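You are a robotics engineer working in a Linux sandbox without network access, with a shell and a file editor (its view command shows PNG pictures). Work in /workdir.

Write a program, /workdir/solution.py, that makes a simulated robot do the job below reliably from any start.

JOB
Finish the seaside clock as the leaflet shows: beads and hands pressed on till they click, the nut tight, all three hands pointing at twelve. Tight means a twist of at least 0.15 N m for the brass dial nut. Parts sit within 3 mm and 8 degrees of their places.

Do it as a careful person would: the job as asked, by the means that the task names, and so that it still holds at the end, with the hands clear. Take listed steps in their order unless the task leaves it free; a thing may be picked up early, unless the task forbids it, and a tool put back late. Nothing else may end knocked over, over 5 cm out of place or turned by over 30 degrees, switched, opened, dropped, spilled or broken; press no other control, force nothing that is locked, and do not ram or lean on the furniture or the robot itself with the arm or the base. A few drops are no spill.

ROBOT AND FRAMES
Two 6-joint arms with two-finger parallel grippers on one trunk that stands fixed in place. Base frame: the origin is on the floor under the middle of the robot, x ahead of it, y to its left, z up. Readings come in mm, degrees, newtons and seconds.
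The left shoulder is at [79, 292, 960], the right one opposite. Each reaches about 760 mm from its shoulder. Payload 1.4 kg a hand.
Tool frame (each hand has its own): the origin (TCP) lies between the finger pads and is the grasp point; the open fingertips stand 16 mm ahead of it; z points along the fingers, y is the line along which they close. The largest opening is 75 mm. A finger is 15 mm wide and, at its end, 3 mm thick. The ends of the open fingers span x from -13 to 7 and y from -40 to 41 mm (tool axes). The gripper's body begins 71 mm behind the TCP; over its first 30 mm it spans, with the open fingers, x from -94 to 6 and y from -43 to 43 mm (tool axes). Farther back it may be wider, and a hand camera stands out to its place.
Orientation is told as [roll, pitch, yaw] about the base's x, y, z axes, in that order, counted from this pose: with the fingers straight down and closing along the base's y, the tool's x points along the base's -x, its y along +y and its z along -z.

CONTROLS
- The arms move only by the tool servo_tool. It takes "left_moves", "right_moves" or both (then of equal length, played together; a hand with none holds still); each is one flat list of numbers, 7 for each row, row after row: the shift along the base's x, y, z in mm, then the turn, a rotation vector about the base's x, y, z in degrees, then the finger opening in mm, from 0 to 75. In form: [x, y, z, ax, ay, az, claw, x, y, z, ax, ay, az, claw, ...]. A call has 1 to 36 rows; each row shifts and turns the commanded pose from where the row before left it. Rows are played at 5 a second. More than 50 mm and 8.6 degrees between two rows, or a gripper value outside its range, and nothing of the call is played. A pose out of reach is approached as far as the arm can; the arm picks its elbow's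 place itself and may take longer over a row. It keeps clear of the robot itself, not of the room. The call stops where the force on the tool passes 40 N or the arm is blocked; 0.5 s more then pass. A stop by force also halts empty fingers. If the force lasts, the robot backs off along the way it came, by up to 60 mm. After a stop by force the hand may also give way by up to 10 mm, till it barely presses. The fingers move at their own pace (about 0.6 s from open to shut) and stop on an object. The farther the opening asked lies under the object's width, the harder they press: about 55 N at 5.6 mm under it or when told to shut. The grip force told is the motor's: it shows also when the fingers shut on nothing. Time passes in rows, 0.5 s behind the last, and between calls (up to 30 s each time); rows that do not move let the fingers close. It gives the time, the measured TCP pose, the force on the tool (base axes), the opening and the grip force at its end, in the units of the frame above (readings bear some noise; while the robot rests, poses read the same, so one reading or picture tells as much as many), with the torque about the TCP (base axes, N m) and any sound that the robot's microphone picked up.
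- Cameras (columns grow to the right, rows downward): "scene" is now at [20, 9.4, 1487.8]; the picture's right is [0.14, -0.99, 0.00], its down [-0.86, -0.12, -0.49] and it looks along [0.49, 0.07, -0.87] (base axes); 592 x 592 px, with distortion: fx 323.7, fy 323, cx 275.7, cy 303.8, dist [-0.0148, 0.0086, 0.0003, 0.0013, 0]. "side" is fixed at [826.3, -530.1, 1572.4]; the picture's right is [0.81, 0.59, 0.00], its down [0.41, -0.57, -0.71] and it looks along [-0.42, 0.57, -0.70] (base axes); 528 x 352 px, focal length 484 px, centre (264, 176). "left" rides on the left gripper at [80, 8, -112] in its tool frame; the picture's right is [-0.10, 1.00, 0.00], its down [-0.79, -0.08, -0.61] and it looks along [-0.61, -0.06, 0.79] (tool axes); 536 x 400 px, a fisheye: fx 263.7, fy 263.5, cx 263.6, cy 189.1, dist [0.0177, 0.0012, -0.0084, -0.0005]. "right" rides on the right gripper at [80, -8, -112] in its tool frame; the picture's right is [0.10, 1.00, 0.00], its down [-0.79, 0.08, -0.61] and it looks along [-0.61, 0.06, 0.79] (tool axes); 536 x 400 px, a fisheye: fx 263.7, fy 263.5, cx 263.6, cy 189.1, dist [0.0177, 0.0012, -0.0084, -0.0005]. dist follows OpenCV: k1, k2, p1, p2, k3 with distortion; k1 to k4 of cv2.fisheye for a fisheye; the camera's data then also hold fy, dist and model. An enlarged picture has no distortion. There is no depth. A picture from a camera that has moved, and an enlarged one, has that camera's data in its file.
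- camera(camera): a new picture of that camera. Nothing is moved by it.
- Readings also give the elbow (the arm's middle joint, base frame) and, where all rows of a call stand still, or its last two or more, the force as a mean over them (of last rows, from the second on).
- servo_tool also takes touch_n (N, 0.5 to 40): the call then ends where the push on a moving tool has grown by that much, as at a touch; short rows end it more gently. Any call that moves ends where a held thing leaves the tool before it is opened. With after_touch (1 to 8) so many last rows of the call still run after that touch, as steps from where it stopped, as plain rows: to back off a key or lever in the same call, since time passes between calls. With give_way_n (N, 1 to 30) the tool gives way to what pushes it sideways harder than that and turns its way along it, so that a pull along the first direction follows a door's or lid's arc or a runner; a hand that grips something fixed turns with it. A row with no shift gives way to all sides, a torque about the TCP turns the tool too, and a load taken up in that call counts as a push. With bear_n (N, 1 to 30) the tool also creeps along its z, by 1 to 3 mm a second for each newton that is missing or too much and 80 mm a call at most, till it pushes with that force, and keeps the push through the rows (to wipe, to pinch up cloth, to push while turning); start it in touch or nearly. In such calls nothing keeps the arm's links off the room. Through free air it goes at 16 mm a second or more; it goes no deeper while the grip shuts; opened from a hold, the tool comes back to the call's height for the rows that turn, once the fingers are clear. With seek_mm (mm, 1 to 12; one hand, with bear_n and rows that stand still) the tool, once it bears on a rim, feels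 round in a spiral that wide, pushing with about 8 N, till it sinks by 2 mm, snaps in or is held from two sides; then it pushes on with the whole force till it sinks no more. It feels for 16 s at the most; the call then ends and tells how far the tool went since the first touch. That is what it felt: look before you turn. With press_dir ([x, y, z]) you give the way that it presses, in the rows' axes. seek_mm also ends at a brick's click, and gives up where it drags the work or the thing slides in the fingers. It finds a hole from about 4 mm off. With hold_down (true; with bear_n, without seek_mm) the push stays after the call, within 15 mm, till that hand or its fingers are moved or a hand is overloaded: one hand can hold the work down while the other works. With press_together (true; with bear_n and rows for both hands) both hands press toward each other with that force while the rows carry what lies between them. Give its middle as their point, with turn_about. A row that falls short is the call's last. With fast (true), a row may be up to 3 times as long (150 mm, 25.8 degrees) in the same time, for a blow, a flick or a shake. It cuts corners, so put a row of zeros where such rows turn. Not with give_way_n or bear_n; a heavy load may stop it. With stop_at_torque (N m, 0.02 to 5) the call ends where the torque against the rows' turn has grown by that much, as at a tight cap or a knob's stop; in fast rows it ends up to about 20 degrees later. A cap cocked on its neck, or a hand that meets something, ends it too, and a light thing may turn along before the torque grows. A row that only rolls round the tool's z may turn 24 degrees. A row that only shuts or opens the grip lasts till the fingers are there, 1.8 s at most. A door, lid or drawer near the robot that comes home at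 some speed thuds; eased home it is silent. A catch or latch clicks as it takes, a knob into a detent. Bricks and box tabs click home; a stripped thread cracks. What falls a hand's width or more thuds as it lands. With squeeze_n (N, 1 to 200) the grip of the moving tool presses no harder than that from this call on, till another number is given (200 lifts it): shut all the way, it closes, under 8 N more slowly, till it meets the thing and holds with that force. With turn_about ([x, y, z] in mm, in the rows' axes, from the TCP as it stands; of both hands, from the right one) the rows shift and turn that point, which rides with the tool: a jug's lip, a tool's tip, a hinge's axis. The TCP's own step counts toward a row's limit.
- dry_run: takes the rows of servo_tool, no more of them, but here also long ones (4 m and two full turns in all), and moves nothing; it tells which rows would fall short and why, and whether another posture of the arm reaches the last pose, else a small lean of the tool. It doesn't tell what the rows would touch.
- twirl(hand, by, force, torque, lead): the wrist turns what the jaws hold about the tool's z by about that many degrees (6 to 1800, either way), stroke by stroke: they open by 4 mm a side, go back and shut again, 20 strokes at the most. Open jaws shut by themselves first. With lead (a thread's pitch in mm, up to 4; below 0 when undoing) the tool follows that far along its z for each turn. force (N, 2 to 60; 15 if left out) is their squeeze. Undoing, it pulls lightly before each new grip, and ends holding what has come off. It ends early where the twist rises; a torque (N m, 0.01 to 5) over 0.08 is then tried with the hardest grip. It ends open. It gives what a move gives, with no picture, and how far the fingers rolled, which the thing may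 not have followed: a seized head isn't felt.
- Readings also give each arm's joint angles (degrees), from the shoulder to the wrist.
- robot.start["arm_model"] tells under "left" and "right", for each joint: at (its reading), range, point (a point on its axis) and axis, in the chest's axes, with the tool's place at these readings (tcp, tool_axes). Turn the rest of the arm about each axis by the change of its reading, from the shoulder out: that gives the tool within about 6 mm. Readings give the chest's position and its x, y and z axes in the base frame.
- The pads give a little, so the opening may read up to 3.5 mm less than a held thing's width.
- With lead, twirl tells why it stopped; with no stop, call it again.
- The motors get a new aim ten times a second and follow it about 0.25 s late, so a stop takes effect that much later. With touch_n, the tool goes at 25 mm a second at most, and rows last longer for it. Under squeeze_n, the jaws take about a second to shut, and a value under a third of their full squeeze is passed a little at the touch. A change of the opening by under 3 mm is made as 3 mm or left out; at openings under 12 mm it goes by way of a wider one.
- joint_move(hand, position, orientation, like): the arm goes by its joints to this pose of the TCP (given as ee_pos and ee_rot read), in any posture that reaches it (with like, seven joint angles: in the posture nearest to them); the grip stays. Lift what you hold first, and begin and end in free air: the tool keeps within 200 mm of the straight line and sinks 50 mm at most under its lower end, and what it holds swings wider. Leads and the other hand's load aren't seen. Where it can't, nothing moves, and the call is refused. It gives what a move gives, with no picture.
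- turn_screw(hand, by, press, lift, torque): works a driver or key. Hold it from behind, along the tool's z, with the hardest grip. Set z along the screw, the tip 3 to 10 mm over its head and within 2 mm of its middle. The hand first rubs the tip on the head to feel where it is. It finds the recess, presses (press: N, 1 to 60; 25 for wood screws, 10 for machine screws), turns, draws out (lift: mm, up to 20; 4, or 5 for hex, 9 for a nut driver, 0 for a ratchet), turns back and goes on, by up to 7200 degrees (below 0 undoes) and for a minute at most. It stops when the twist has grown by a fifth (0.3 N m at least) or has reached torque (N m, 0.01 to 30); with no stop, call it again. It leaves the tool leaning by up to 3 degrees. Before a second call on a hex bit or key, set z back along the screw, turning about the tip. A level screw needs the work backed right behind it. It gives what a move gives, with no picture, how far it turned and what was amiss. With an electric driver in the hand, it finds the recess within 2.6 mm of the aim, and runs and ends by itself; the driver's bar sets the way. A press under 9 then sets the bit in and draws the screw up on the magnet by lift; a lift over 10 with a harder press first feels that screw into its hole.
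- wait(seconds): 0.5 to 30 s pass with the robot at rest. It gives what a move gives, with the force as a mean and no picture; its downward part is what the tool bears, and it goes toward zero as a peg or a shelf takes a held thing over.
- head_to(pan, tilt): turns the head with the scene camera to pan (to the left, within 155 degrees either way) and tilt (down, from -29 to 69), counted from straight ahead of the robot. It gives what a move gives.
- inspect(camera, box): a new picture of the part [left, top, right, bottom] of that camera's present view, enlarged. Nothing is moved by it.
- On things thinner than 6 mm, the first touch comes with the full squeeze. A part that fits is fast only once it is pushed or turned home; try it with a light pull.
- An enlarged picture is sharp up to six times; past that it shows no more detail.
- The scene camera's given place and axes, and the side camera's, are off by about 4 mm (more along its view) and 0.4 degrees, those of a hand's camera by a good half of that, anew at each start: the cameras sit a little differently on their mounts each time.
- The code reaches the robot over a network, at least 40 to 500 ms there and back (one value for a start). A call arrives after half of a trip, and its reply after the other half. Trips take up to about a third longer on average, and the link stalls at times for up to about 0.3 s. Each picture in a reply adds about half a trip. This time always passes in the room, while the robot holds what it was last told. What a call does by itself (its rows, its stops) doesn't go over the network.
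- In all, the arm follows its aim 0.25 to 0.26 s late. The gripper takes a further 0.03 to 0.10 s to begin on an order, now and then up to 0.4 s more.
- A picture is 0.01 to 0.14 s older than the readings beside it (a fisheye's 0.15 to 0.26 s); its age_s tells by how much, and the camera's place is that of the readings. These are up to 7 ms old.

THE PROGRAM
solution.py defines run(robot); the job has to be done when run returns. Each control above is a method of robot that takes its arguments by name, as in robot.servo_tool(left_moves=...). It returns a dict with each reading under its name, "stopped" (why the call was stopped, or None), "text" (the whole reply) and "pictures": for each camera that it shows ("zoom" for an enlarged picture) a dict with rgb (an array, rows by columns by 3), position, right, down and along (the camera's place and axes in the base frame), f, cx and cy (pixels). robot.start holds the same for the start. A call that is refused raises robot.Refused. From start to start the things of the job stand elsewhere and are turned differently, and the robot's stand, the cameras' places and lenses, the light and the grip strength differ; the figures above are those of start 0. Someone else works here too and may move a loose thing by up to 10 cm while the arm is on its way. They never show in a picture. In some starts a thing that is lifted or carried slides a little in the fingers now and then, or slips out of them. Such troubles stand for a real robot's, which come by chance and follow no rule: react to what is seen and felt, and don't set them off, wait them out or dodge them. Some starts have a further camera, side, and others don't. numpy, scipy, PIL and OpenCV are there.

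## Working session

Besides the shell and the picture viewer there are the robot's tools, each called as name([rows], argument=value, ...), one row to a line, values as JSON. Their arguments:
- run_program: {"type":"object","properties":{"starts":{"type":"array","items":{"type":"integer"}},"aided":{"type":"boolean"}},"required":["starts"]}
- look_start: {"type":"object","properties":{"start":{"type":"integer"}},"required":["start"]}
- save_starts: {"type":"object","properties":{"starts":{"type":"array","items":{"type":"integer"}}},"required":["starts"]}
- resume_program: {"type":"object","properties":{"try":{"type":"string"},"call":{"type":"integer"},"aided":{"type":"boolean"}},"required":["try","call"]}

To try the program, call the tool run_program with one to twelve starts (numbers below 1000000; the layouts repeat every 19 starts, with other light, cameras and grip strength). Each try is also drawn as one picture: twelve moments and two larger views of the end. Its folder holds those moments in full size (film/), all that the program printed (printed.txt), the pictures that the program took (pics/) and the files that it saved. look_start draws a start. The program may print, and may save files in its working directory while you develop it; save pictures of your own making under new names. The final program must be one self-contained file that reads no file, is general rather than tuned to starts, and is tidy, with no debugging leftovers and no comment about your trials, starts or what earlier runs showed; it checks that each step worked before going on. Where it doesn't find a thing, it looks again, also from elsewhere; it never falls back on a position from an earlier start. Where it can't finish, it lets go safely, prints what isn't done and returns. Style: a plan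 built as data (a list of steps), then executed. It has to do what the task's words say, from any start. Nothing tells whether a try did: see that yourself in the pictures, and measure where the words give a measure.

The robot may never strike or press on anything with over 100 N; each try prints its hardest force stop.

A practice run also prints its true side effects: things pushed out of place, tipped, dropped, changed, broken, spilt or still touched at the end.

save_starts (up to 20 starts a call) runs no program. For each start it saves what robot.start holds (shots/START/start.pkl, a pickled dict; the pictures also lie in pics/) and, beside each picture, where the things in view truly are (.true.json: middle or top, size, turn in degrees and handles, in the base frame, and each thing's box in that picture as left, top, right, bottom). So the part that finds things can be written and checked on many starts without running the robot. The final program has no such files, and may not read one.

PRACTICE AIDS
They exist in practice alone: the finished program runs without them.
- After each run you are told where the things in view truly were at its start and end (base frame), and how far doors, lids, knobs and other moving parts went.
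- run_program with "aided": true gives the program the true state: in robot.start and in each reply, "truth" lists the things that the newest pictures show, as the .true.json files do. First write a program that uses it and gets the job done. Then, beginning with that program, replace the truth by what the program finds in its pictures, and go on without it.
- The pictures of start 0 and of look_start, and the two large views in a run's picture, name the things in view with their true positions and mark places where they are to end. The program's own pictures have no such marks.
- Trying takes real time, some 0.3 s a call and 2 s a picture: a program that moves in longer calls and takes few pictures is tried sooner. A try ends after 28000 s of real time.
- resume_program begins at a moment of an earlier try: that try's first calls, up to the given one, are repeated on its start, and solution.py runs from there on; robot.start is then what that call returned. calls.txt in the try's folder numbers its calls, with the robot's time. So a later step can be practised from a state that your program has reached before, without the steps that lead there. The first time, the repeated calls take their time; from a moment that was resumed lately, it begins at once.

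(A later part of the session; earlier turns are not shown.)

```bash
cd /workdir && cat src/d_parts.py src/e_arm.py
```

```text
# ------------------------------------------------------------------- parts

Kind = namedtuple("Kind", "name shape colour flower")
Part = namedtuple("Part", "kind T score")

BEAD = Shape(8.85, 8.8, 3.0, through=False, seam=5.4, dome=2.2)
RED = Kind("red bead", BEAD, (195, 48, 48), (225, 220, 210))
YELLOW = Kind("yellow bead", BEAD, (215, 180, 45), (215, 110, 42))
PINK = Kind("pink bead", BEAD, (215, 125, 165), (110, 60, 150))
WHITE = Kind("white bead", BEAD, (220, 218, 214), (75, 110, 200))
COLLAR = Kind("collar", Shape(16.9, 6.0, 4.7), (220, 218, 214), None)
NUT = Kind("nut", Shape(12.0, 8.0, 4.3), (175, 138, 60), None)
HOUR = Kind("hour hand", Shape(7.3, 5.8, 3.5, blade=[(7, 3.1), (32, 4.45), (46.3, 0.5)]), (50, 51, 56), None)
MINUTE = Kind("minute hand", Shape(6.8, 5.8, 2.5, blade=[(7, 2.35), (45, 3.35), (66, 0.5)]), (50, 51, 56), None)
SECOND = Kind("second hand", Shape(6.38, 5.7, 1.7, through=False, blade=[(6, 0.9), (46, 1.3), (67.5, 0.5)]),
              (185, 42, 42), None)
KINDS = (RED, YELLOW, PINK, WHITE, COLLAR, NUT, HOUR, MINUTE, SECOND)

LEANING = [turn(level(heading) * lean) for lean, headings in (
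    (25, range(0, 360, 45)), (52, range(0, 360, 24)), (90, range(0, 180, 18))) for heading in headings]
SURE, LIKELY = 0.55, 0.33


def middle_of(part):
    return apply(part.T, part.kind.shape.middle)


def lean_of(part):
    return angle_between(part.T[:3, 2], UP)


def likeness(rgb, colour, light):
    """How well pixels agree with a colour, in light or shade: from 0 to 1."""
    logs, own = np.log(rgb + 4.0), np.log(np.array(colour) + 4.0)
    hues, hue = logs - logs.mean(-1, keepdims=True), own - own.mean()
    depth = np.clip(hues @ hue / (hue @ hue), 0.65, 1.3)
    alike = np.exp(-0.5 * np.sum((hues - depth[..., None] * hue) ** 2, -1) / 0.17 ** 2)
    shade = (rgb.max(-1) / light) / (max(colour) / 200.0)
    return np.where(rgb.min(-1) > 245, 0.6, alike * (shade > 0.3) * (shade < 2.6))


def colour_score(view, kind, T):
    light, scores = np.percentile(view.rgb[::8, ::8].max(-1), 70), []
    face_up = kind.flower and (view.eye - T[:3, 3]) @ T[:3, 2] > 0
    colours = kind.colour, kind.colour, kind.flower if face_up else kind.colour
    for points, colour in zip(kind.shape.marks(T, view.eye), colours):
        if len(points):
            scores.append(likeness(view.sample(points[None])[0], colour, light).mean())
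    return float(np.mean(scores))


def at_height(T, local, eye, z):
    """T, moved along the line of sight till its local point has this height."""
    point = apply(T, local)
    return shifted(T, (point - eye) * (z - point[2]) / (point[2] - eye[2]))


class Finder:
    """Tells which parts an enlarged picture shows, and how they lie on the ground under them."""

    def __init__(self, view, point, ground):
        self.view, self.point, self.ground = view, point, ground
        self.edges = Edges(view, point, 3)

    def _rest(self, shape, T):
        for _ in range(2):
            hull = apply(T, shape.hull)
            foot = hull[hull[:, 2] < hull[:, 2].min() + 2.5].mean(0)
            T = at_height(T, shape.middle, self.view.eye, self.ground(foot) + shape.drop(T[:3, :3]))
        return T

    def _readings(self, shape, T, kinds):
        """Every way to take a round outline: as each kind, either way up."""
        for flip in (0, 180):
            axes = T[:3, :3] @ turn([flip, 0, 0])
            if shape.reversible and axes[2, 2] < 0:
                continue
            S = self._rest(shape.hub, pinned(apply(T, shape.middle), shape.middle, axes))
            if max(colour_score(self.view, kind, S) for kind in kinds) < 0.25:
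                continue
            if not shape.round:
                S = max((S @ pose([0, 0, 0], turn([0, 0, spin])) for spin in np.arange(0, 360, 2.5)),
                        key=lambda spun: self.edges.score(shape, spun))
            S = self.edges.refine(shape, S, np.diag([3, 3, 3, 8, 8, 8]), (1.0, 0.7, 0.5, 0.35))
            if shape.reversible and S[2, 2] < 0:
                S = S @ pose(2 * shape.middle, turn([180, 0, 0]))
            outline = self.edges.score(shape, S)
            for kind in kinds:
                yield Part(kind, S, outline * min(1.0, 0.1 + colour_score(self.view, kind, S)))

    def recognise(self, point, kinds, reach, leaning=False):
        """The likeliest part within reach of a point, or None."""
        parts = []
        for shape in dict.fromkeys(kind.shape for kind in kinds):
            found = [self.edges.search(shape.hub, self._rest(shape.hub, pinned(point, shape.middle, axes)), reach)
                     for axes in [np.eye(3)] + LEANING * leaning]
            for score, T in found[:1] + sorted(found[1:], key=lambda entry: -entry[0])[:3]:
                if score > 0.2:
                    parts += self._readings(shape, T, [kind for kind in kinds if kind.shape is shape])
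        return max((part for part in parts if part.score > LIKELY), key=lambda part: part.score, default=None)

    def _blobs(self, radius):
        """Spots that differ from what is round them, each with the kinds whose colour it has."""
        span = np.arange(-radius - 25, radius + 25.1)
        grid = level_grid(self.point[0] + span, self.point[1] + span, self.point[2])
        rgb = self.view.sample(grid)
        light = np.percentile(rgb.max(-1), 70)
        odd = np.abs(blur(rgb, 0.8) - cv2.medianBlur(rgb, 61)).max(-1) / light
        mass = blur(np.minimum(odd, 0.2), 4)
        peaks = (mass == ndimage.maximum_filter(mass, 15)) & (mass > 0.05)
        for i, j in np.argwhere(peaks & self.view.inside(self.view.project(grid), 8)):
            near = np.s_[max(i - 12, 0):i + 13, max(j - 12, 0):j + 13]
            pixels = rgb[near][odd[near] > 0.04]
            yield grid[i, j], [kind for kind in KINDS if likeness(pixels, kind.colour, light).sum() > 25]

    def everything(self, radius, leaning=()):
        """All parts in the picture; those of the given kinds also where they do not lie flat."""
        parts = []
        for point, kinds in self._blobs(radius):
            if any(part.score > SURE and level_distance(middle_of(part), point) < part.kind.shape.radius + 5
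                   for part in parts):
                continue
            flat, odd = self.recognise(point, kinds, 13), [kind for kind in kinds if kind in leaning]
            tipped = self.recognise(point, odd, 9, True) if flat is None or flat.score < SURE else None
            parts += [part for part in (flat, tipped) if part]
        return parts


def distinct(parts):
    """Of parts that lie in one place, the first."""
    kept = []
    for part in parts:
        if all(level_distance(middle_of(part), middle_of(other)) > 0.7 * (part.kind.shape.radius + other.kind.shape.radius)
               for other in kept):
            kept.append(part)
    return kept

# ------------------------------------------------------------------- arms

TIP_CORNER = np.array([6.3, 1.5, 15.3])


def jacobian(hand, q, point):
    """mm and degrees that a tool point moves for each degree of each joint."""
    frames = chain(hand, q)
    at = apply(frames[-1], point)
    axes = [F[:3, :3] @ a for F, a in zip(frames, JOINT_AXES)]
    return np.array([np.r_[np.radians(np.cross(a, at - F[:3, 3])), a] for a, F in zip(axes, frames)]).T


class Link:
    """The robot and its newest readings."""

    def __init__(self, robot):
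        self.robot, self.readings = robot, robot.start
        self.lenses = {name: View(p) for name, p in robot.start["pictures"].items()}

    def call(self, control, **arguments):
        self.readings = getattr(self.robot, control)(**arguments)
        return self.readings

    def wide(self, camera):
        return View(self.robot.camera(camera=camera)["pictures"][camera])

    def enlarge(self, camera, T, point, radius):
        """An enlarged picture of a ball round a point, from a camera whose pose is T."""
        lens = self.lenses[camera]
        h, w = lens.rgb.shape[:2]
        half = np.clip(lens.f[0] * np.arctan(radius / np.linalg.norm(point - T[:3, 3])), 30, 135)
        u, v = np.clip(lens.project(point, T), half, [w - half, h - half])
        box = [int(u - half), int(v - half), int(u + half), int(v + half)]
        return View(self.robot.inspect(camera=camera, box=box)["pictures"]["zoom"])


class Arm:
    """One arm: where it truly is, learnt from pictures of the dial, and how to get it somewhere."""

    PLAY = np.array([0.2, 0.03, 0.0, 0.0, 0.05, 0.05])
    STICTION = np.array([0.18, 0.7, 0.3, 0.18, 0.25, 0.25])
    JITTER = np.array([0.1, 0.12, 0.14, 0.15, 0.1, 0.1])
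    STIFFNESS = np.array([80.0, 80.0, 80.0, 10.0, 10.0, 10.0])
    # joint offsets, shift of the foot, shift and turn of the hand, sag of the shoulder
    SPREAD = np.array([2.0] * 6 + [6.0] * 3 + [2.0] * 3 + [0.3] * 3 + [0.5])

    def __init__(self, link, hand):
        self.link, self.hand = link, hand
        self.q = joints_for(hand, self._read())[0]
        self.links, self.lead, self.stiction = self.q.copy(), np.zeros(6), self.STICTION.copy()
        self.mount = inverse(self._read()) @ link.lenses[hand].T
        self.claw = min(self.reading("grip_width"), 75.0)
        self.errors, self.sightings, self.last_miss = np.zeros(len(self.SPREAD)), [], None

    def reading(self, name):
        return self.link.readings[f"{self.hand}_{name}"]

    def _read(self):
        R = Rotation.from_euler("xyz", self.reading("ee_rot"), degrees=True).as_matrix()
        return pose(self.reading("ee_pos"), R @ TOOL_DOWN)

    def _model(self, q, errors):
        sag = np.array([0, errors[15] * np.sin(np.radians(q[1])), 0, 0, 0, 0])
        T = forward(self.hand, q + errors[:6] + sag) @ pose(errors[9:12], turn(errors[12:15]))
        return shifted(T, errors[6:9])

    def tool_at(self, q):
        T = self._model(q, self.errors)
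        if self.last_miss is None:
            return T
        where, miss = self.last_miss
        return stepped(T, miss * np.exp(-np.sum((T[:3, 3] - where) ** 2) / 150.0 ** 2))

    @property
    def tool(self):
        return self.tool_at(self.links)

    @property
    def camera(self):
        return self.tool @ self.mount

    def joints_to(self, goal):
        """The joint readings at which the tool truly has this pose, and the spare length of the arm."""
        aim = goal
        for _ in range(4):
            q, spare = joints_for(self.hand, aim)
            aim = (goal @ inverse(self.tool_at(q))) @ forward(self.hand, q)
        return joints_for(self.hand, aim)

    def learn(self, camera, information):
        """Take in a true pose of the hand's camera."""
        self.sightings = self.sightings[-40:] + [(self.links.copy(), camera @ inverse(self.mount))]
        scale = np.array([0.7] * 3 + [0.15] * 3)

        def misfit(errors):
            rows = [difference(T, self._model(q, errors)) / scale for q, T in self.sightings]
            return np.concatenate(rows + [errors / self.SPREAD])

        if len(self.sightings) < 8 or len(self.sightings) % 4 == 0 or len(self.sightings) > 40:
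            self.errors = least_squares(misfit, self.errors, loss="soft_l1", x_scale=self.SPREAD, max_nfev=6).x
        q, T = self.sightings[-1]
        self.last_miss = T[:3, 3], difference(T, self._model(q, self.errors))

    def look(self, point, radius):
        view = self.link.enlarge(self.hand, self.camera, point, radius)
        view.T = self.camera
        return view

    def sight(self, dial, view=None, reach=8.0):
        """Find the hand's true pose from the dial's print."""
        view = view or self.look(dial.point([0, 0, 0]), 100 + reach)
        found = dial.locate(view, self.camera, reach)
        if found is None:
            return False
        view.T = found[0]
        self.learn(*found[:2])
        return True

    def _tip_ray(self, view, side, opening):
        """The line of sight, in the tool's frame, that grazes a fingertip."""
        Z, Y = np.meshgrid(np.arange(28, -4, -0.1), side * (opening / 2 + np.arange(-9, 14, 0.1)), indexing="ij")
        grid = np.stack([np.full(Z.shape, TIP_CORNER[0]), Y, Z], -1)
        shade = blur(view.sample(grid, T=self.mount).max(-1), 1.5)
        limit = (np.percentile(shade[-40:], 15) + np.median(shade[:80])) / 2
        labels, _ = ndimage.label(ndimage.binary_opening(shade < limit, iterations=3))
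        finger = labels == np.argmax(np.bincount(labels[-1], minlength=2)[1:]) + 1
        rows = np.flatnonzero(finger.any(1))
        if len(rows) < 20:
            return None
        return unit(grid[rows[0], int(round(np.flatnonzero(finger[rows[12]]).mean()))] - self.mount[:3, 3])

    def measure_mount(self):
        """Find where the camera sits relative to the fingertips."""
        rays, tips = [], []
        for claw in (72, 20, 60, 35, 66, 46):
            opening = self.grip(claw, rows=3)
            view = self.look(apply(self.tool, [5, 0, 12]), opening / 2 + 16)
            for side in (-1, 1):
                ray = self._tip_ray(view, side, opening)
                if ray is not None:
                    rays.append(ray)
                    tips.append(TIP_CORNER * [1, side, 1] + [0, side * opening / 2, 0])
            if len(rays) >= 6:
                fit = least_squares(lambda eye: np.cross(rays, tips - eye).ravel(), self.mount[:3, 3],
                                    loss="cauchy", f_scale=0.2)
                if np.sum(np.linalg.norm(fit.fun.reshape(-1, 3), axis=1) < 0.3) >= 5:
                    self.mount[:3, 3] = fit.x
                    return
        raise Trouble(f"the {self.hand} camera does not show the fingertips")

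    # Motion. The command leads the motors by their stiction or load, and the motors lead the links by their play.

    def follow(self):
        """Take in the newest readings; gives how far the motors went."""
        q = joints_for(self.hand, self._read())[0]
        moved, self.q = q - self.q, q
        self.links = np.clip(self.links, q - self.PLAY, q + self.PLAY)
        return moved

    def _send(self, legs, speed, rest=1, **options):
        """Change the joints' command leg by leg; the last leg is a straight line of the tool."""
        command, steps = self.q + self.lead, []
        for leg in legs:
            first, command = forward(self.hand, command), command + leg
            whole = difference(forward(self.hand, command), first)
            count = int(np.ceil(max(np.linalg.norm(whole[:3]) / speed, np.linalg.norm(whole[3:]) / 6.0, 1e-3)))
            steps += [whole / count] * count
        steps += [np.zeros(6)] * rest
        self.lead = self.lead + np.sum(legs, 0)
        for k in range(0, len(steps), 36):
            rows = [float(x) for step in steps[k:k + 36] for x in (*step, self.claw)]
            reply = self.link.call("servo_tool", **{f"{self.hand}_moves": rows}, **options)
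            self.lead = self.lead - self.follow()
            stop = reply["stopped"] or next((key for key in reply if "out of reach" in key), None)
            if stop:
                self.lead = np.zeros(6)
                raise Stopped(f"the {self.hand} arm was stopped: {stop}")

    def drive(self, change, speed=30.0, touching=False, **options):
        """Turn the links by so much, and keep the other joints still."""
        way = np.sign(change)
        play = way * self.PLAY - (self.q - self.links)
        way_of_motor = np.where(way == 0, np.sign(play) * (np.abs(play) > 0.12), way)
        take_up = play * (way_of_motor != 0) + way_of_motor * self.stiction - self.lead
        reversed_ = way_of_motor * self.lead < -0.3 * self.stiction
        self._send([take_up + change] if np.abs(change).max() < 3 else [take_up, change], speed, **options)
        if touching:
            return
        excess = (self.lead - way_of_motor * self.stiction) * (way_of_motor != 0)
        if np.abs(change).max() > 5:
            self.lead = np.clip(self.lead - excess, -self.stiction, self.stiction)
        else:
            wider = np.clip(self.stiction + 0.25 * way_of_motor * excess * reversed_,
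                            0.5 * self.STICTION, 2.0 * self.STICTION)
            self.lead = self.lead - 0.6 * excess + way_of_motor * (wider - self.stiction)
            self.stiction = wider

    def move(self, goal, **options):
        change = self.joints_to(goal)[0] - self.links
        self.drive(np.where(np.abs(change) > 0.1, change, 0.0), **options)

    def load_lead(self, q, point, force):
        """How far the command has to lead the joints for a push straight down at a tool point."""
        return np.degrees(-np.degrees(jacobian(self.hand, q, point)[2]) / 1000 * force / self.STIFFNESS)

    def trace(self, poses, point=np.zeros(3), force=0.0, speed=30.0, **options):
        """Lead the tool through a row of poses in one go, pushing down at a tool point all the while."""
        links, command, legs = self.links, self.q + self.lead, []
        slack = command - links - self.load_lead(links, point, force)
        for T in poses:
            goal = self.joints_to(T)[0]
            slack = np.where(np.abs(goal - links) > 0.1, np.sign(goal - links) * (self.PLAY + self.stiction), slack)
            links = goal
            legs.append(links + slack + self.load_lead(links, point, force) - command)
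            command = command + legs[-1]
        self._send(legs, speed, **options)

    def sinking(self, point):
        """How a tool point moves for each mm that the shoulder alone lowers it, and the degrees that this takes."""
        way = jacobian(self.hand, self.links, point)[:3, 1]
        return way / -way[2], 1 / -way[2]

    def settle(self, goal, point, within=0.4, height=0.6, slant=-UP, tries=10):
        """Bring a tool point near its place in the goal pose, stirring as few joints as will do."""
        W = np.diag(1 / np.array([within, within, height, 1.5, 1.5, 1.5]))
        W[:2, 2] = slant[:2] / within
        for attempt in range(tries + 1):
            now = self.tool
            miss = W @ np.r_[apply(goal, point) - apply(now, point), difference(goal, now)[3:]]
            TRACE.append((miss / np.diag(W)).round(2))
            if max(np.hypot(*miss[:2]), abs(miss[2]), np.linalg.norm(miss[3:])) < 1 + 0.05 * attempt:
                return True
            if attempt == tries:
                return False
            J, best = W @ jacobian(self.hand, self.links, point), (np.inf,)
            for mask in range(1, 64):
                used = [j for j in range(6) if mask >> j & 1]
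                change = np.zeros(6)
                change[used] = np.linalg.solve(J[:, used].T @ J[:, used] + 0.1 * np.eye(len(used)), J[:, used].T @ miss)
                doubt = (change != 0) * (self.JITTER + 0.1 * self.stiction + 0.5 * self.PLAY)
                cost = np.sum((miss - J @ change) ** 2) + np.sum((J * doubt) ** 2)
                if cost < best[0]:
                    best = cost, change
            self.drive(best[1], speed=10.0)

    def sink(self, point, depth):
        """Lower a tool point with the shoulder alone, onto whatever lies under it."""
        self.drive(np.eye(6)[1] * self.sinking(point)[1] * depth, speed=2.5, touching=True)

    def press(self, point, force, rest=2):
        """Push straight down at a tool point that already bears on something; no force lets the arm go slack."""
        lead = self.load_lead(self.links, point, force)
        lead += np.sign(lead) * self.stiction * (np.abs(lead) > 0.1)
        self._send([lead - self.lead], 15.0, rest)

    def grip(self, opening, rows=1, **options):
        """Set the fingers; gives the opening that they reach."""
        self.claw = float(opening)
        self._send([], 1.0, rows, **options)
        return self.reading("grip_width")
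```

```bash
cd /workdir && cat src/x_exp.py dev.py t1.py && echo ------- && sed -n '/^def run/,$p' runs/010_start0/solution.py
```

```text
import pickle
np.set_printoptions(suppress=True,linewidth=200)
LOG=[];TRACE=[]
def show(a,tag=''):
    r=a.link.readings;h=a.hand
    print(tag,r['time_s'],r[h+'_ee_pos'],r[h+'_ee_rot'],'F',r[h+'_force'],'g',r[h+'_grip_width'],r[h+'_grasp_force'],r['stopped'] or '',[ (k,v) for k,v in r.items() if not any(x in k for x in ('_ee_','_force','torque','grip_w','joint angles','joints allow','elbow','chest','head pan','time_s','stopped','text','pictures','truth','arm_model'))] or '')
def keep(tag,v,a=None,**k):
    LOG.append(dict(tag=tag,view=dict(v.__dict__,rgb=cv2.imencode('.jpg',np.ascontiguousarray(v.rgb),[1,96,cv2.IMWRITE_JPEG_SAMPLING_FACTOR,cv2.IMWRITE_JPEG_SAMPLING_FACTOR_444])[1]),tool=a.tool if a else None,hand=a.hand if a else None,truth=(a.link.readings.get('truth') if a else None),**k))
def dump(): pickle.dump(LOG,open('log.pkl','wb'))
def at(point,local,R): return pose(np.asarray(point)-R@local,R)
def park(a):
    h=a.hand; y=10 if h=='left' else -10
    a.move(pose(np.r_[(SHOULDER[h]+level(y)*240)[:2],930],attitude(y,10)))
def setup(robot,hands=HANDS):
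    link=Link(robot); arms={h:Arm(link,h) for h in HANDS}
    for a in arms.values():
        park(a); m=a.mount[:3,3].copy(); a.measure_mount(); print(a.hand,'mount',(a.mount[:3,3]-m).round(2),'stiction',a.stiction.round(2))
    v=link.wide('scene'); D=spot_dial(v); sv=link.enlarge('scene',v.T,D,115); dial=Dial(sv,D); keep('dial',sv,T=dial.T)
    D=dial.T[:3,3]
    for a in [arms[h] for h in hands]:
        y,r=radial(a.hand,D)
        for rr,z,t,dy in ((min(r-20,480),110,15,0),(max(r-230,270),100,25,0),(min(r-40,430),90,10,25)):
            P=SHOULDER[a.hand]+level(y)*rr; P[2]=DIAL_Z+z
            a.move(pose(P,attitude(y+dy*(1 if a.hand=='left' else -1),t))); T0=a.tool
            ok=a.sight(dial,reach=12 if a.sightings else 40); print(a.hand,ok,difference(a.tool,T0).round(1))
        park(a)
    return link,arms,dial

BEAD=Shape(9,9,3,False,seam=5.4)
FINGER=np.array([[7,0,14.5],[6.5,0,15.6],[5.5,0,16],[-4,0,16],[-5.5,0,15.3],[-35,0,-10]])
def grasp(P,R,gap):
    """tool pose with axis through P (bottom centre), fingers gap above"""
    up=R.T@UP; t=np.degrees(np.arcsin(-up[0])); ref=np.array([np.clip(1+t/7.5,-3.5,5),0,16])
    drop=ref@up-(FINGER@up).min()
    return at(P+UP*(gap+drop),ref,R),ref
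def fit(a,sh,T,reach,doubt,rad=None,tag='fit'):
    v=a.look(apply(T,sh.middle),rad or sh.radius+reach+4)
    s,T1=Edges(v,T[:3,3],3).search(sh,T,reach)[0]; E=Edges(v,T[:3,3],8); T2=E.refine(sh,T1,doubt)
    keep(tag,v,a,T=T2,shape=sh.__dict__); print(' ',tag,round(s,2),round(E.score(sh,T2),2),difference(T2,T).round(1))
    return T2
def settle(a,g,p,**k):
    TRACE.clear(); ok=a.settle(g,p,**k); print('  settle',ok,' '.join('%.1f,%.1f,%.1f'%tuple(t[:3]) for t in TRACE)); return ok

def in_hand(a,sh,held,los=0.2,tag='held'):
    T=a.tool@held; d=unit(T[:3,3]-a.camera[:3,3]); M=np.zeros((6,6)); M[:3,:3]=3*(np.eye(3)-np.outer(d,d))+los*np.outer(d,d); M[3:,3:]=np.diag([4,4,.01])
    B=fit(a,sh,T,4,M,tag=tag); return inverse(a.tool)@B
import json,pickle,glob,os
import numpy as np, cv2
from PIL import Image
from scipy.spatial.transform import Rotation as Rot
def load(p):
    d=json.load(open(p+'.json'))
    for k in ('position','right','down','along','dist'):
        if k in d: d[k]=np.array(d[k],float)
    d['rgb']=np.array(Image.open(p+'.png').convert('RGB'))
    return d
def ray(d,u,v):
    r=(u-d['cx'])/d['f']*d['right']+(v-d['cy'])/d['f']*d['down']+d['along']
    return r/np.linalg.norm(r)
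def onz(d,u,v,z):
    r=ray(d,u,v); return d['position']+r*(z-d['position'][2])/r[2]
def tri(obs):
    A=np.zeros((3,3));b=np.zeros(3)
    for d,u,v in obs:
        r=ray(d,u,v);P=np.eye(3)-np.outer(r,r);A+=P;b+=P@d['position']
    return np.linalg.solve(A,b)
def things(i):
    th={}
    for f in glob.glob(f'shots/{i}/pics/*.true.json'):
        for t in json.load(open(f))['things']:
            th[(t['name'],tuple(t['centre']))]=t
    return list(th.values())
def start(i): return pickle.load(open(f'shots/{i}/start.pkl','rb'))
def R2(a):
    a=np.radians(a);return np.array([[np.cos(a),-np.sin(a)],[np.sin(a),np.cos(a)]])
def und(d,u,v):
    K=np.array([[d['f'],0,d['cx']],[0,d.get('fy',d['f']),d['cy']],[0,0,1]])
    p=cv2.undistortPoints(np.array([[[u,v]]],float),K,d['dist'])[0,0]
    return p[0]*d['f']+d['cx'],p[1]*d['f']+d['cy']
def board(i):
    t={x['name']:x for x in things(i%19)}
    a=t['hour hand']['yaw']+90
    return np.array(t['minute hand']['centre'][:2])-R2(a)@(R2(-8)@(np.array([402,381])-[413.5,151.4])),a
def proj(d,P):
    M=np.array([d['right'],d['down'],d['along']]);X=(np.atleast_2d(P)-d['position'])@M.T
    K=np.array([[d['f'],0,d['cx']],[0,d.get('fy',d['f']),d['cy']],[0,0,1]])
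    return cv2.projectPoints(X,np.zeros(3),np.zeros(3),K,d.get('dist',np.zeros(5)))[0][:,0]
def logv(path):
    import S
    L=pickle.load(open(path,'rb'))
    for e in L:
        if 'view' in e:
            v=S.View.__new__(S.View); v.blinds=[]; v.__dict__.update(e['view']); e['v']=v
            if v.rgb.ndim<3: v.rgb=cv2.imdecode(v.rgb,1)
    return L
def grid(ims,out,cols=4,size=400):
    ims=[cv2.resize(np.ascontiguousarray(i),(size,int(size*i.shape[0]/i.shape[1])),interpolation=cv2.INTER_AREA) for i in ims]
    h=max(i.shape[0] for i in ims); rows=(len(ims)+cols-1)//cols
    W=np.zeros((rows*h,cols*size,3),np.uint8)
    for k,i in enumerate(ims): W[(k//cols)*h:(k//cols)*h+i.shape[0],(k%cols)*size:(k%cols+1)*size]=i
    Image.fromarray(W).save(out)

def overlay(v,shape,T,col=(0,255,0),crop=None,scale=1):
    im=cv2.resize(v.rgb,None,fx=scale,fy=scale,interpolation=cv2.INTER_CUBIC) if scale!=1 else v.rgb.copy()
    im=np.ascontiguousarray(im)
    P,_=shape.edges(T,v.eye,72); uv=(v.project(P)+.5)*scale-.5
    for u in uv: cv2.circle(im,tuple(np.rint(u*8).astype(int).tolist()),8,col,-1,cv2.LINE_AA,3)
    if crop:
        c=np.rint((uv.max(0)+uv.min(0))/2).astype(int); r=int(crop*np.ptp(uv,axis=0).max()/2)
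        im=cv2.copyMakeBorder(im,r,r,r,r,cv2.BORDER_CONSTANT); c=np.clip(c,0,[im.shape[1]-2*r,im.shape[0]-2*r]); im=im[c[1]:c[1]+2*r,c[0]:c[0]+2*r]
    return im
def shape_of(e):
    import S
    sh=S.Shape.__new__(S.Shape); sh.__dict__.update(e['shape']); return sh
def dial_pics(d):
    f=sorted(glob.glob(d+'/pics/*.png'))
    k=f.index([x for x in f if 'scene' in x and not os.path.basename(x).startswith('000')][0])
    return load(f[k][:-4]),load(f[k+1][:-4])
from dev import *
from S import *
import time,sys
np.set_printoptions(suppress=True,linewidth=200,precision=2)
for s in (19,22,24,29,31,37):
    w,z=dial_pics(f'runs/014_start{s}'); D=spot_dial(View(w)); v=View(z); T0=v.T.copy(); t=time.time(); d=Dial(v,D); print(s)
    if s==29: continue
    L=logv(f'runs/014_start{s}/log.pkl'); DT=[e for e in L if e['tag']=='dial'][0]['T']; truth=[e for e in L if e['tag']=='truth'][0]['truth']
    def ground(p):
        x,y,_=apply(inverse(DT),p)
        if np.hypot(x,y)<95: return DIAL_Z
        if y>150 and -30<x<60 or np.hypot(x+106,y-272)<10: return 759
        return 751 if -178<x<128 and abs(y)<343 else 740
    for lean in (KINDS[:6],):
        t=time.time(); parts=[]
        for e in L:
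            if e['tag']=='tile':
                v=e['v']; parts+=Finder(v,v.on_level([296,296],757),ground).everything(125,lean)
        parts=distinct(sorted(parts,key=lambda p:-p.score)); out=[]
        for p in parts:
            tt=min(truth,key=lambda t:level_distance(middle_of(p),np.array(t['centre'])))
            ok=level_distance(middle_of(p),np.array(tt['centre']))<(15 if p.kind.shape.round else 80) and (p.kind.name.split()[0] in tt['name'] or p.kind is SECOND) and abs(lean_of(p)-tt['tilt'])<15
            out.append(('%s%.2f'%(p.kind.name[0],p.score)) if ok else '[BAD %s %.2f %d %s]'%(p.kind.name,p.score,lean_of(p),apply(inverse(DT),middle_of(p)).round()))
        print('  ',len(parts),'%.1fs'%(time.time()-t),' '.join(out)[:500])
    out=[]
    for e in L:
        if 'P' in e and 'minute hand' not in e['tag']:
            p=Finder(e['v'],e['P'],ground).recognise(e['P']+UP*4,KINDS,15,True)
            out.append(e['tag'][:4]+':'+('%s %.2f %d z%.1f'%(p.kind.name[:4],p.score,lean_of(p),middle_of(p)[2]-p.kind.shape.drop(p.T[:3,:3])) if p else 'None'))
    print('  ',' | '.join(out))
-------
def run(robot):
  try:
    link,arms,dial=setup(robot,['right']); D=dial.T[:3,3]
    a=arms['right']
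    T=robot.camera(camera='scene')['truth']
    beads=sorted([t for t in T if 'bead' in t['name'] and t['tilt']==0],key=lambda t:np.linalg.norm(t['centre']-D))
    for t,hour in zip(beads,(6,4,3,5,2)):
        pin=dial.point(pin_foot(hour)); yp,rp=radial('right',pin); tilt={6:20,4:20,3:30,5:10,2:30}[hour]
        P=np.array([*t['centre'][:2],t['foot_top_z'][0]],float); y,r=radial('right',P); R=attitude(y,tilt)
        print('---',t['name'],hour,round(rp),round(r),tilt)
        g,ref=grasp(P,R,2.5); a.claw=30
        a.move(shifted(g,[0,0,70])); a.move(shifted(g,[0,0,22])); a.sight(dial)
        B=fit(a,BEAD,pose(P),12,np.diag([5,5,.7,.3,.3,.01]))
        g,ref=grasp(B[:3,3],R,2.5); a.move(shifted(g,[0,0,1]),speed=10); settle(a,g,ref,within=1,height=.8,tries=6)
        B=fit(a,BEAD,B,3,np.diag([3,3,.4,.3,.3,.01]))
        print('  grip',a.grip(0,rows=2),a.reading('grasp_force'))
        held=inverse(a.tool)@B
        a.move(shifted(a.tool,[0,0,55]))
        held=in_hand(a,BEAD,held); print('  held',held[:3,3].round(1),held[:3,2].round(2))
        def over(dz,sl=-UP):
            R0=attitude(yp,tilt); ax=R0@held[:3,2]; R1=turn(unit(np.cross(ax,UP))*angle_between(ax,UP))@R0
            return at(pin+UP*5-sl*dz,held[:3,3],R1)
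        def sight(): T0=a.tool; ok=a.sight(dial); print('  sight',ok,difference(a.tool,T0).round(1))
        def where(tag): r=link.readings; print('  ',tag,(apply(a.tool,held[:3,3])-pin).round(2),r.get('right_mean force',r['right_force']),[(k,v) for k,v in r.items() if 'sound' in k or 'hear' in k] or '')
        a.move(over(30)); a.move(over(10),speed=10); sight()
        held=in_hand(a,BEAD,held); p=held[:3,3]; sl=a.sinking(p)[0]
        for k in range(3):
            settle(a,over(3,sl),p,within=1,height=1,slant=sl); sight()
            settle(a,over(3,sl),p,within=.4,height=1.2,slant=sl); where('hover')
            a.sink(p,7); where('sunk')
            a.press(p,4); where(4)
            if (apply(a.tool,p)-pin)[2]<3.8: break
            a.press(p,0); a.move(over(5,sl))
        for F in (8,12,16,20,25):
            a.press(p,F); where(F)
            if F==25: print(link.readings['text'][-300:])
        a.press(p,0); where(0); sight(); held=in_hand(a,BEAD,held); where('seen')
        a.grip(26,rows=2); where('open')
        a.move(shifted(a.tool,[0,0,20]),speed=10); sight()
        B=fit(a,BEAD,pose(pin),6,np.diag([.2,.2,3,1,1,.01]),tag='after')
        a.move(shifted(a.tool,[0,0,30]))
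    park(a); print(a.stiction)
  finally: dump()
```

```bash
cd /workdir && sed -n '/^def in_hand/,$p' runs/013_start0/solution.py; echo ------; cat exp_run.py; ls runs runs/014_start19
```

```text
def in_hand(a,sh,held,los=0.2,tag='held'):
    T=a.tool@held; d=unit(T[:3,3]-a.camera[:3,3]); M=np.zeros((6,6)); M[:3,:3]=3*(np.eye(3)-np.outer(d,d))+los*np.outer(d,d); M[3:,3:]=np.diag([4,4,.01])
    B=fit(a,sh,T,4,M,tag=tag); return inverse(a.tool)@B

def run(robot):
  try:
    link,arms,dial=setup(robot,['left']); D=dial.T[:3,3]
    a=arms['left']; call=link.call
    def loud(c,**k):
        r=call(c,**k)
        if r.get('heard'): print('      HEARD',r['heard'])
        return r
    link.call=loud
    T=robot.camera(camera='scene')['truth']
    nut=[t for t in T if 'nut' in t['name']][0]
    jobs=[('collar',Shape(17,5.8,4.7),dial.point([-104,269,-15.4]),10,1.5,0,14),('nut',Shape(11.8,8,4.1),np.r_[nut['centre'][:2],751.],0,2.5,6,14),
      ('hour',Shape(7.5,6,3.5),dial.point([-10,295,-14.4]),10,1.5,15,21),('minute',Shape(7,6,2.5),dial.point([-10,229,-14.4]),10,1.5,21,27.3),('second',Shape(6.5,6,1.5,False),dial.point([-10,164,-14.4]),10,1.5,27.5,30.8)]
    for name,sh,P,tilt,gap,seat,top in jobs:
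        y,r=radial('left',P); yp=radial('left',D)[0]
        if sh.radius<8: y=yp=dial.heading-15
        R=attitude(y,tilt); pin=D; print('---',name)
        g,ref=grasp(P,R,gap); a.claw=2*sh.radius+12
        a.move(shifted(g,[0,0,70]))
        if sh.radius<8: keep('blade',a.look(P+level(dial.heading)*25,55),a)
        a.move(shifted(g,[0,0,22]))
        if sh.radius<8: keep('blade',a.look(P+level(dial.heading)*25,50),a)
        B=fit(a,sh,pose(P),12,np.diag([5,5,1.5,.3,.3,.01])); print('  local',apply(inverse(dial.T),B[:3,3]).round(1))
        g,ref=grasp(B[:3,3],R,gap); a.move(shifted(g,[0,0,1]),speed=10); settle(a,g,ref,within=.8,height=.6,tries=6)
        B=fit(a,sh,B,3,np.diag([3,3,.4,.3,.3,.01]))
        print('  grip',a.grip(0,rows=2),a.reading('grasp_force'))
        held=inverse(a.tool)@B
        a.move(shifted(a.tool,[0,0,12]),speed=4); a.move(shifted(a.tool,[0,0,65]))
        held=in_hand(a,sh,held); print('  held',held[:3,3].round(1),held[:3,2].round(2))
        if sh.radius<8: keep('blade',a.look(apply(a.tool,held[:3,3])+level(dial.heading)*25,50),a)
        def over(dz,sl=-UP,top=30.8):
            R0=attitude(yp,tilt); ax=R0@held[:3,2]; R1=turn(unit(np.cross(ax,UP))*angle_between(ax,UP))@R0
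            return at(pin+UP*top-sl*dz,held[:3,3],R1)
        def sight(): T0=a.tool; ok=a.sight(dial); print('  sight',ok,difference(a.tool,T0).round(1))
        def where(tag): r=link.readings; print('  ',tag,(apply(a.tool,held[:3,3])-pin).round(2),r.get('left_mean force',r['left_force']),r['left_wrist_torque'])
        a.move(over(25)); a.move(over(10),speed=10); sight()
        held=in_hand(a,sh,held); p=held[:3,3]; sl=a.sinking(p)[0]
        if name!='second':
            settle(a,over(4),p,within=.6,height=1.5); sight(); where('above')
            a.drive(a.joints_to(over(2,top=top))[0]-a.links,speed=3,touching=True); where('down')
            a.drive(a.joints_to(over(-1,top=seat))[0]-a.links,speed=2,touching=True); where('down')
            a.press(p,3); where(3)
        else:
          for k in range(5):
            settle(a,over(2.5,sl),p,within=1,height=1,slant=sl); sight()
            settle(a,over(2.5,sl),p,within=.3,height=1.2,slant=sl); where('hover')
            a.sink(p,5); where('sunk')
            a.press(p,3); where(3)
            if (apply(a.tool,p)-pin)[2]<top-2.2: break
            a.press(p,0); a.move(over(5,sl))
        if sh.radius<8:
          for F in (6,9,12,16,20,25):
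            if link.readings.get('heard'): break
            a.press(p,F); where(F)
        a.press(p,0); where(0); sight(); held=in_hand(a,sh,held); where('seen')
        if name=='nut':
            z=apply(a.tool,p)[2]
            for k in range(16):
                a.grip(36,rows=2)
                N=np.r_[D[:2],z]
                def P_(h,dz=0): return grasp(N+UP*dz,attitude(h,20),2.5)[0]
                h0=heading_of(a.tool[:3,1])-90
                a.trace([P_(h,3) for h in np.linspace(h0,yp+50,10)[1:]]); sight()
                B=fit(a,sh,pose(N),4,np.diag([.2,.2,2,2,2,.01]),tag='nut'); z=B[2,3]; N=np.r_[D[:2],z]
                g,ref=grasp(N,attitude(yp+50,20),2.5); settle(a,g,ref,within=1,height=1,tries=4)
                print(k,'nut z',round(z-D[2],2),'grip',a.grip(0,rows=2)); held=inverse(a.tool)@pose(N); p=held[:3,3]; g=a.tool
                a.press(p,8); where('pressed')
                tight=False
                for j in range(10):
                    a.trace([pose(N)@pose([0,0,0],turn([0,0,-10*j-d]))@pose(-N)@g for d in (5,10)],p,8)
                    r=link.readings; print('     ',j,round(heading_of(a.tool[:3,1])-heading_of(g[:3,1]),1),(apply(a.tool,p)-N).round(1),r['left_force'],r['left_wrist_torque'],a.lead.round(1))
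                    if abs(r['left_wrist_torque'][2])>0.3: tight=True; break
                a.press(p,0)
                if tight: break
        a.grip(2*sh.radius+8,rows=2); where('open')
        a.move(shifted(a.tool,[0,0,40]),speed=10); sight()
        B=fit(a,sh,pose(pin+UP*seat),8,np.diag([.2,.2,3,1,1,.01]),tag='after'); print('  final',(B[:3,3]-D).round(2))
        a.move(shifted(a.tool,[0,0,30]))
    park(a); print(a.stiction); keep('end',link.enlarge('scene',link.lenses['scene'].T,D,115))
  finally: dump()
------

def park2(a):
    h=a.hand; y=35 if h=='left' else -35
    a.move(pose(np.r_[(SHOULDER[h]+level(y)*190)[:2],1000],attitude(y,5)))
def run(robot):
  try:
    link=Link(robot); arms={h:Arm(link,h) for h in HANDS}
    for a in arms.values():
        park(a); m=a.mount[:3,3].copy()
        try: a.measure_mount()
        except Trouble as e: print(e)
        print(a.hand,'mount',(a.mount[:3,3]-m).round(2)); park2(a); show(a)
    v=link.wide('scene'); D=spot_dial(v); keep('wide',v,a); sv=link.enlarge('scene',v.T,D,115); T0=sv.T.copy(); dial=Dial(sv,D); keep('dial',sv,T=dial.T)
    truth=robot.camera(camera='scene')['truth']; LOG.append(dict(tag='truth',truth=truth))
    fix=sv.T@inverse(T0); D=dial.T[:3,3]
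    for y in (-360,-180,0,160,300):
        for x in (-125,50):
            t=link.enlarge('scene',v.T,dial.point([x,y,-22]),125); t.T=fix@t.T; keep('tile',t)
    for a in arms.values():
        s=1 if a.hand=='left' else -1
        y,r=radial(a.hand,D); a.claw=75
        for rr,z,t,da,dy in ((min(r-20,480),110,15,0,0),(max(r-230,280),120,25,0,0),(min(r-40,430),90,10,0,25),(min(r-40,420),110,15,25,-25),(300,110,20,40,-35)):
            P=SHOULDER[a.hand]+level(y+s*da)*rr; P[2]=DIAL_Z+z
            try: a.move(pose(P,attitude(y+dy*s,t)))
            except Trouble as e: print(e)
            T0=a.tool; v=a.look(D,140 if not a.sightings else 112)
            ok=a.sight(dial,v,reach=12 if a.sightings else 40); print(a.hand,ok,difference(a.tool,T0).round(1)); keep('cal',v,a)
        if a.hand=='left':
            jobs=[('hour',dial.point([-9,296,-14.4])),('minute',dial.point([-9,231,-14.4])),('second',dial.point([-9,166,-14.4])),('collar',dial.point([-105,274,-15]))]
            jobs+=[(t['name'],np.array(t['centre'],float)-UP*4) for t in truth if 'nut' in t['name']]
        else:
            seen=set(); jobs=[]
            for t in truth:
                if 'bead' in t['name'] and (t['tilt']!=0 or t['name'] not in seen):
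                    if t['tilt']==0: seen.add(t['name'])
                    jobs.append((t['name']+' %d'%t['tilt'],np.array(t['centre'],float)-UP*5))
        for name,P in jobs:
            y,r=radial(a.hand,P); tilt=float(np.clip((r-450)/4,0 if r<280 else 10,35))
            if r>630: continue
            hub=name in('hour','minute','second')
            if hub: y=dial.heading
            g,ref=grasp(P,attitude(y,tilt),2); a.claw=60 if not hub else 40
            try:
                a.move(shifted(g,[0,0,75])); a.move(shifted(g,[0,0,30]))
                keep(name,a.look(P+level(y)*25,55) if hub else a.look(P+UP*5,28),a,P=P)
                a.move(shifted(g,[0,0,75]))
            except Trouble as e: print(name,e)
        park2(a)
  finally: dump()
runs:
002_start0
003_start0
004_start0
004_start15
004_start4
005_start0
006_start0
007_start0
007_start4
008_start0
009_start0
010_start0
011_start0
012_start0
013_start0
014_start19
014_start22
014_start24
014_start29
014_start31
014_start37

runs/014_start19:
calls.txt
film
film.png
log.pkl
pics
printed.txt
solution.py
```

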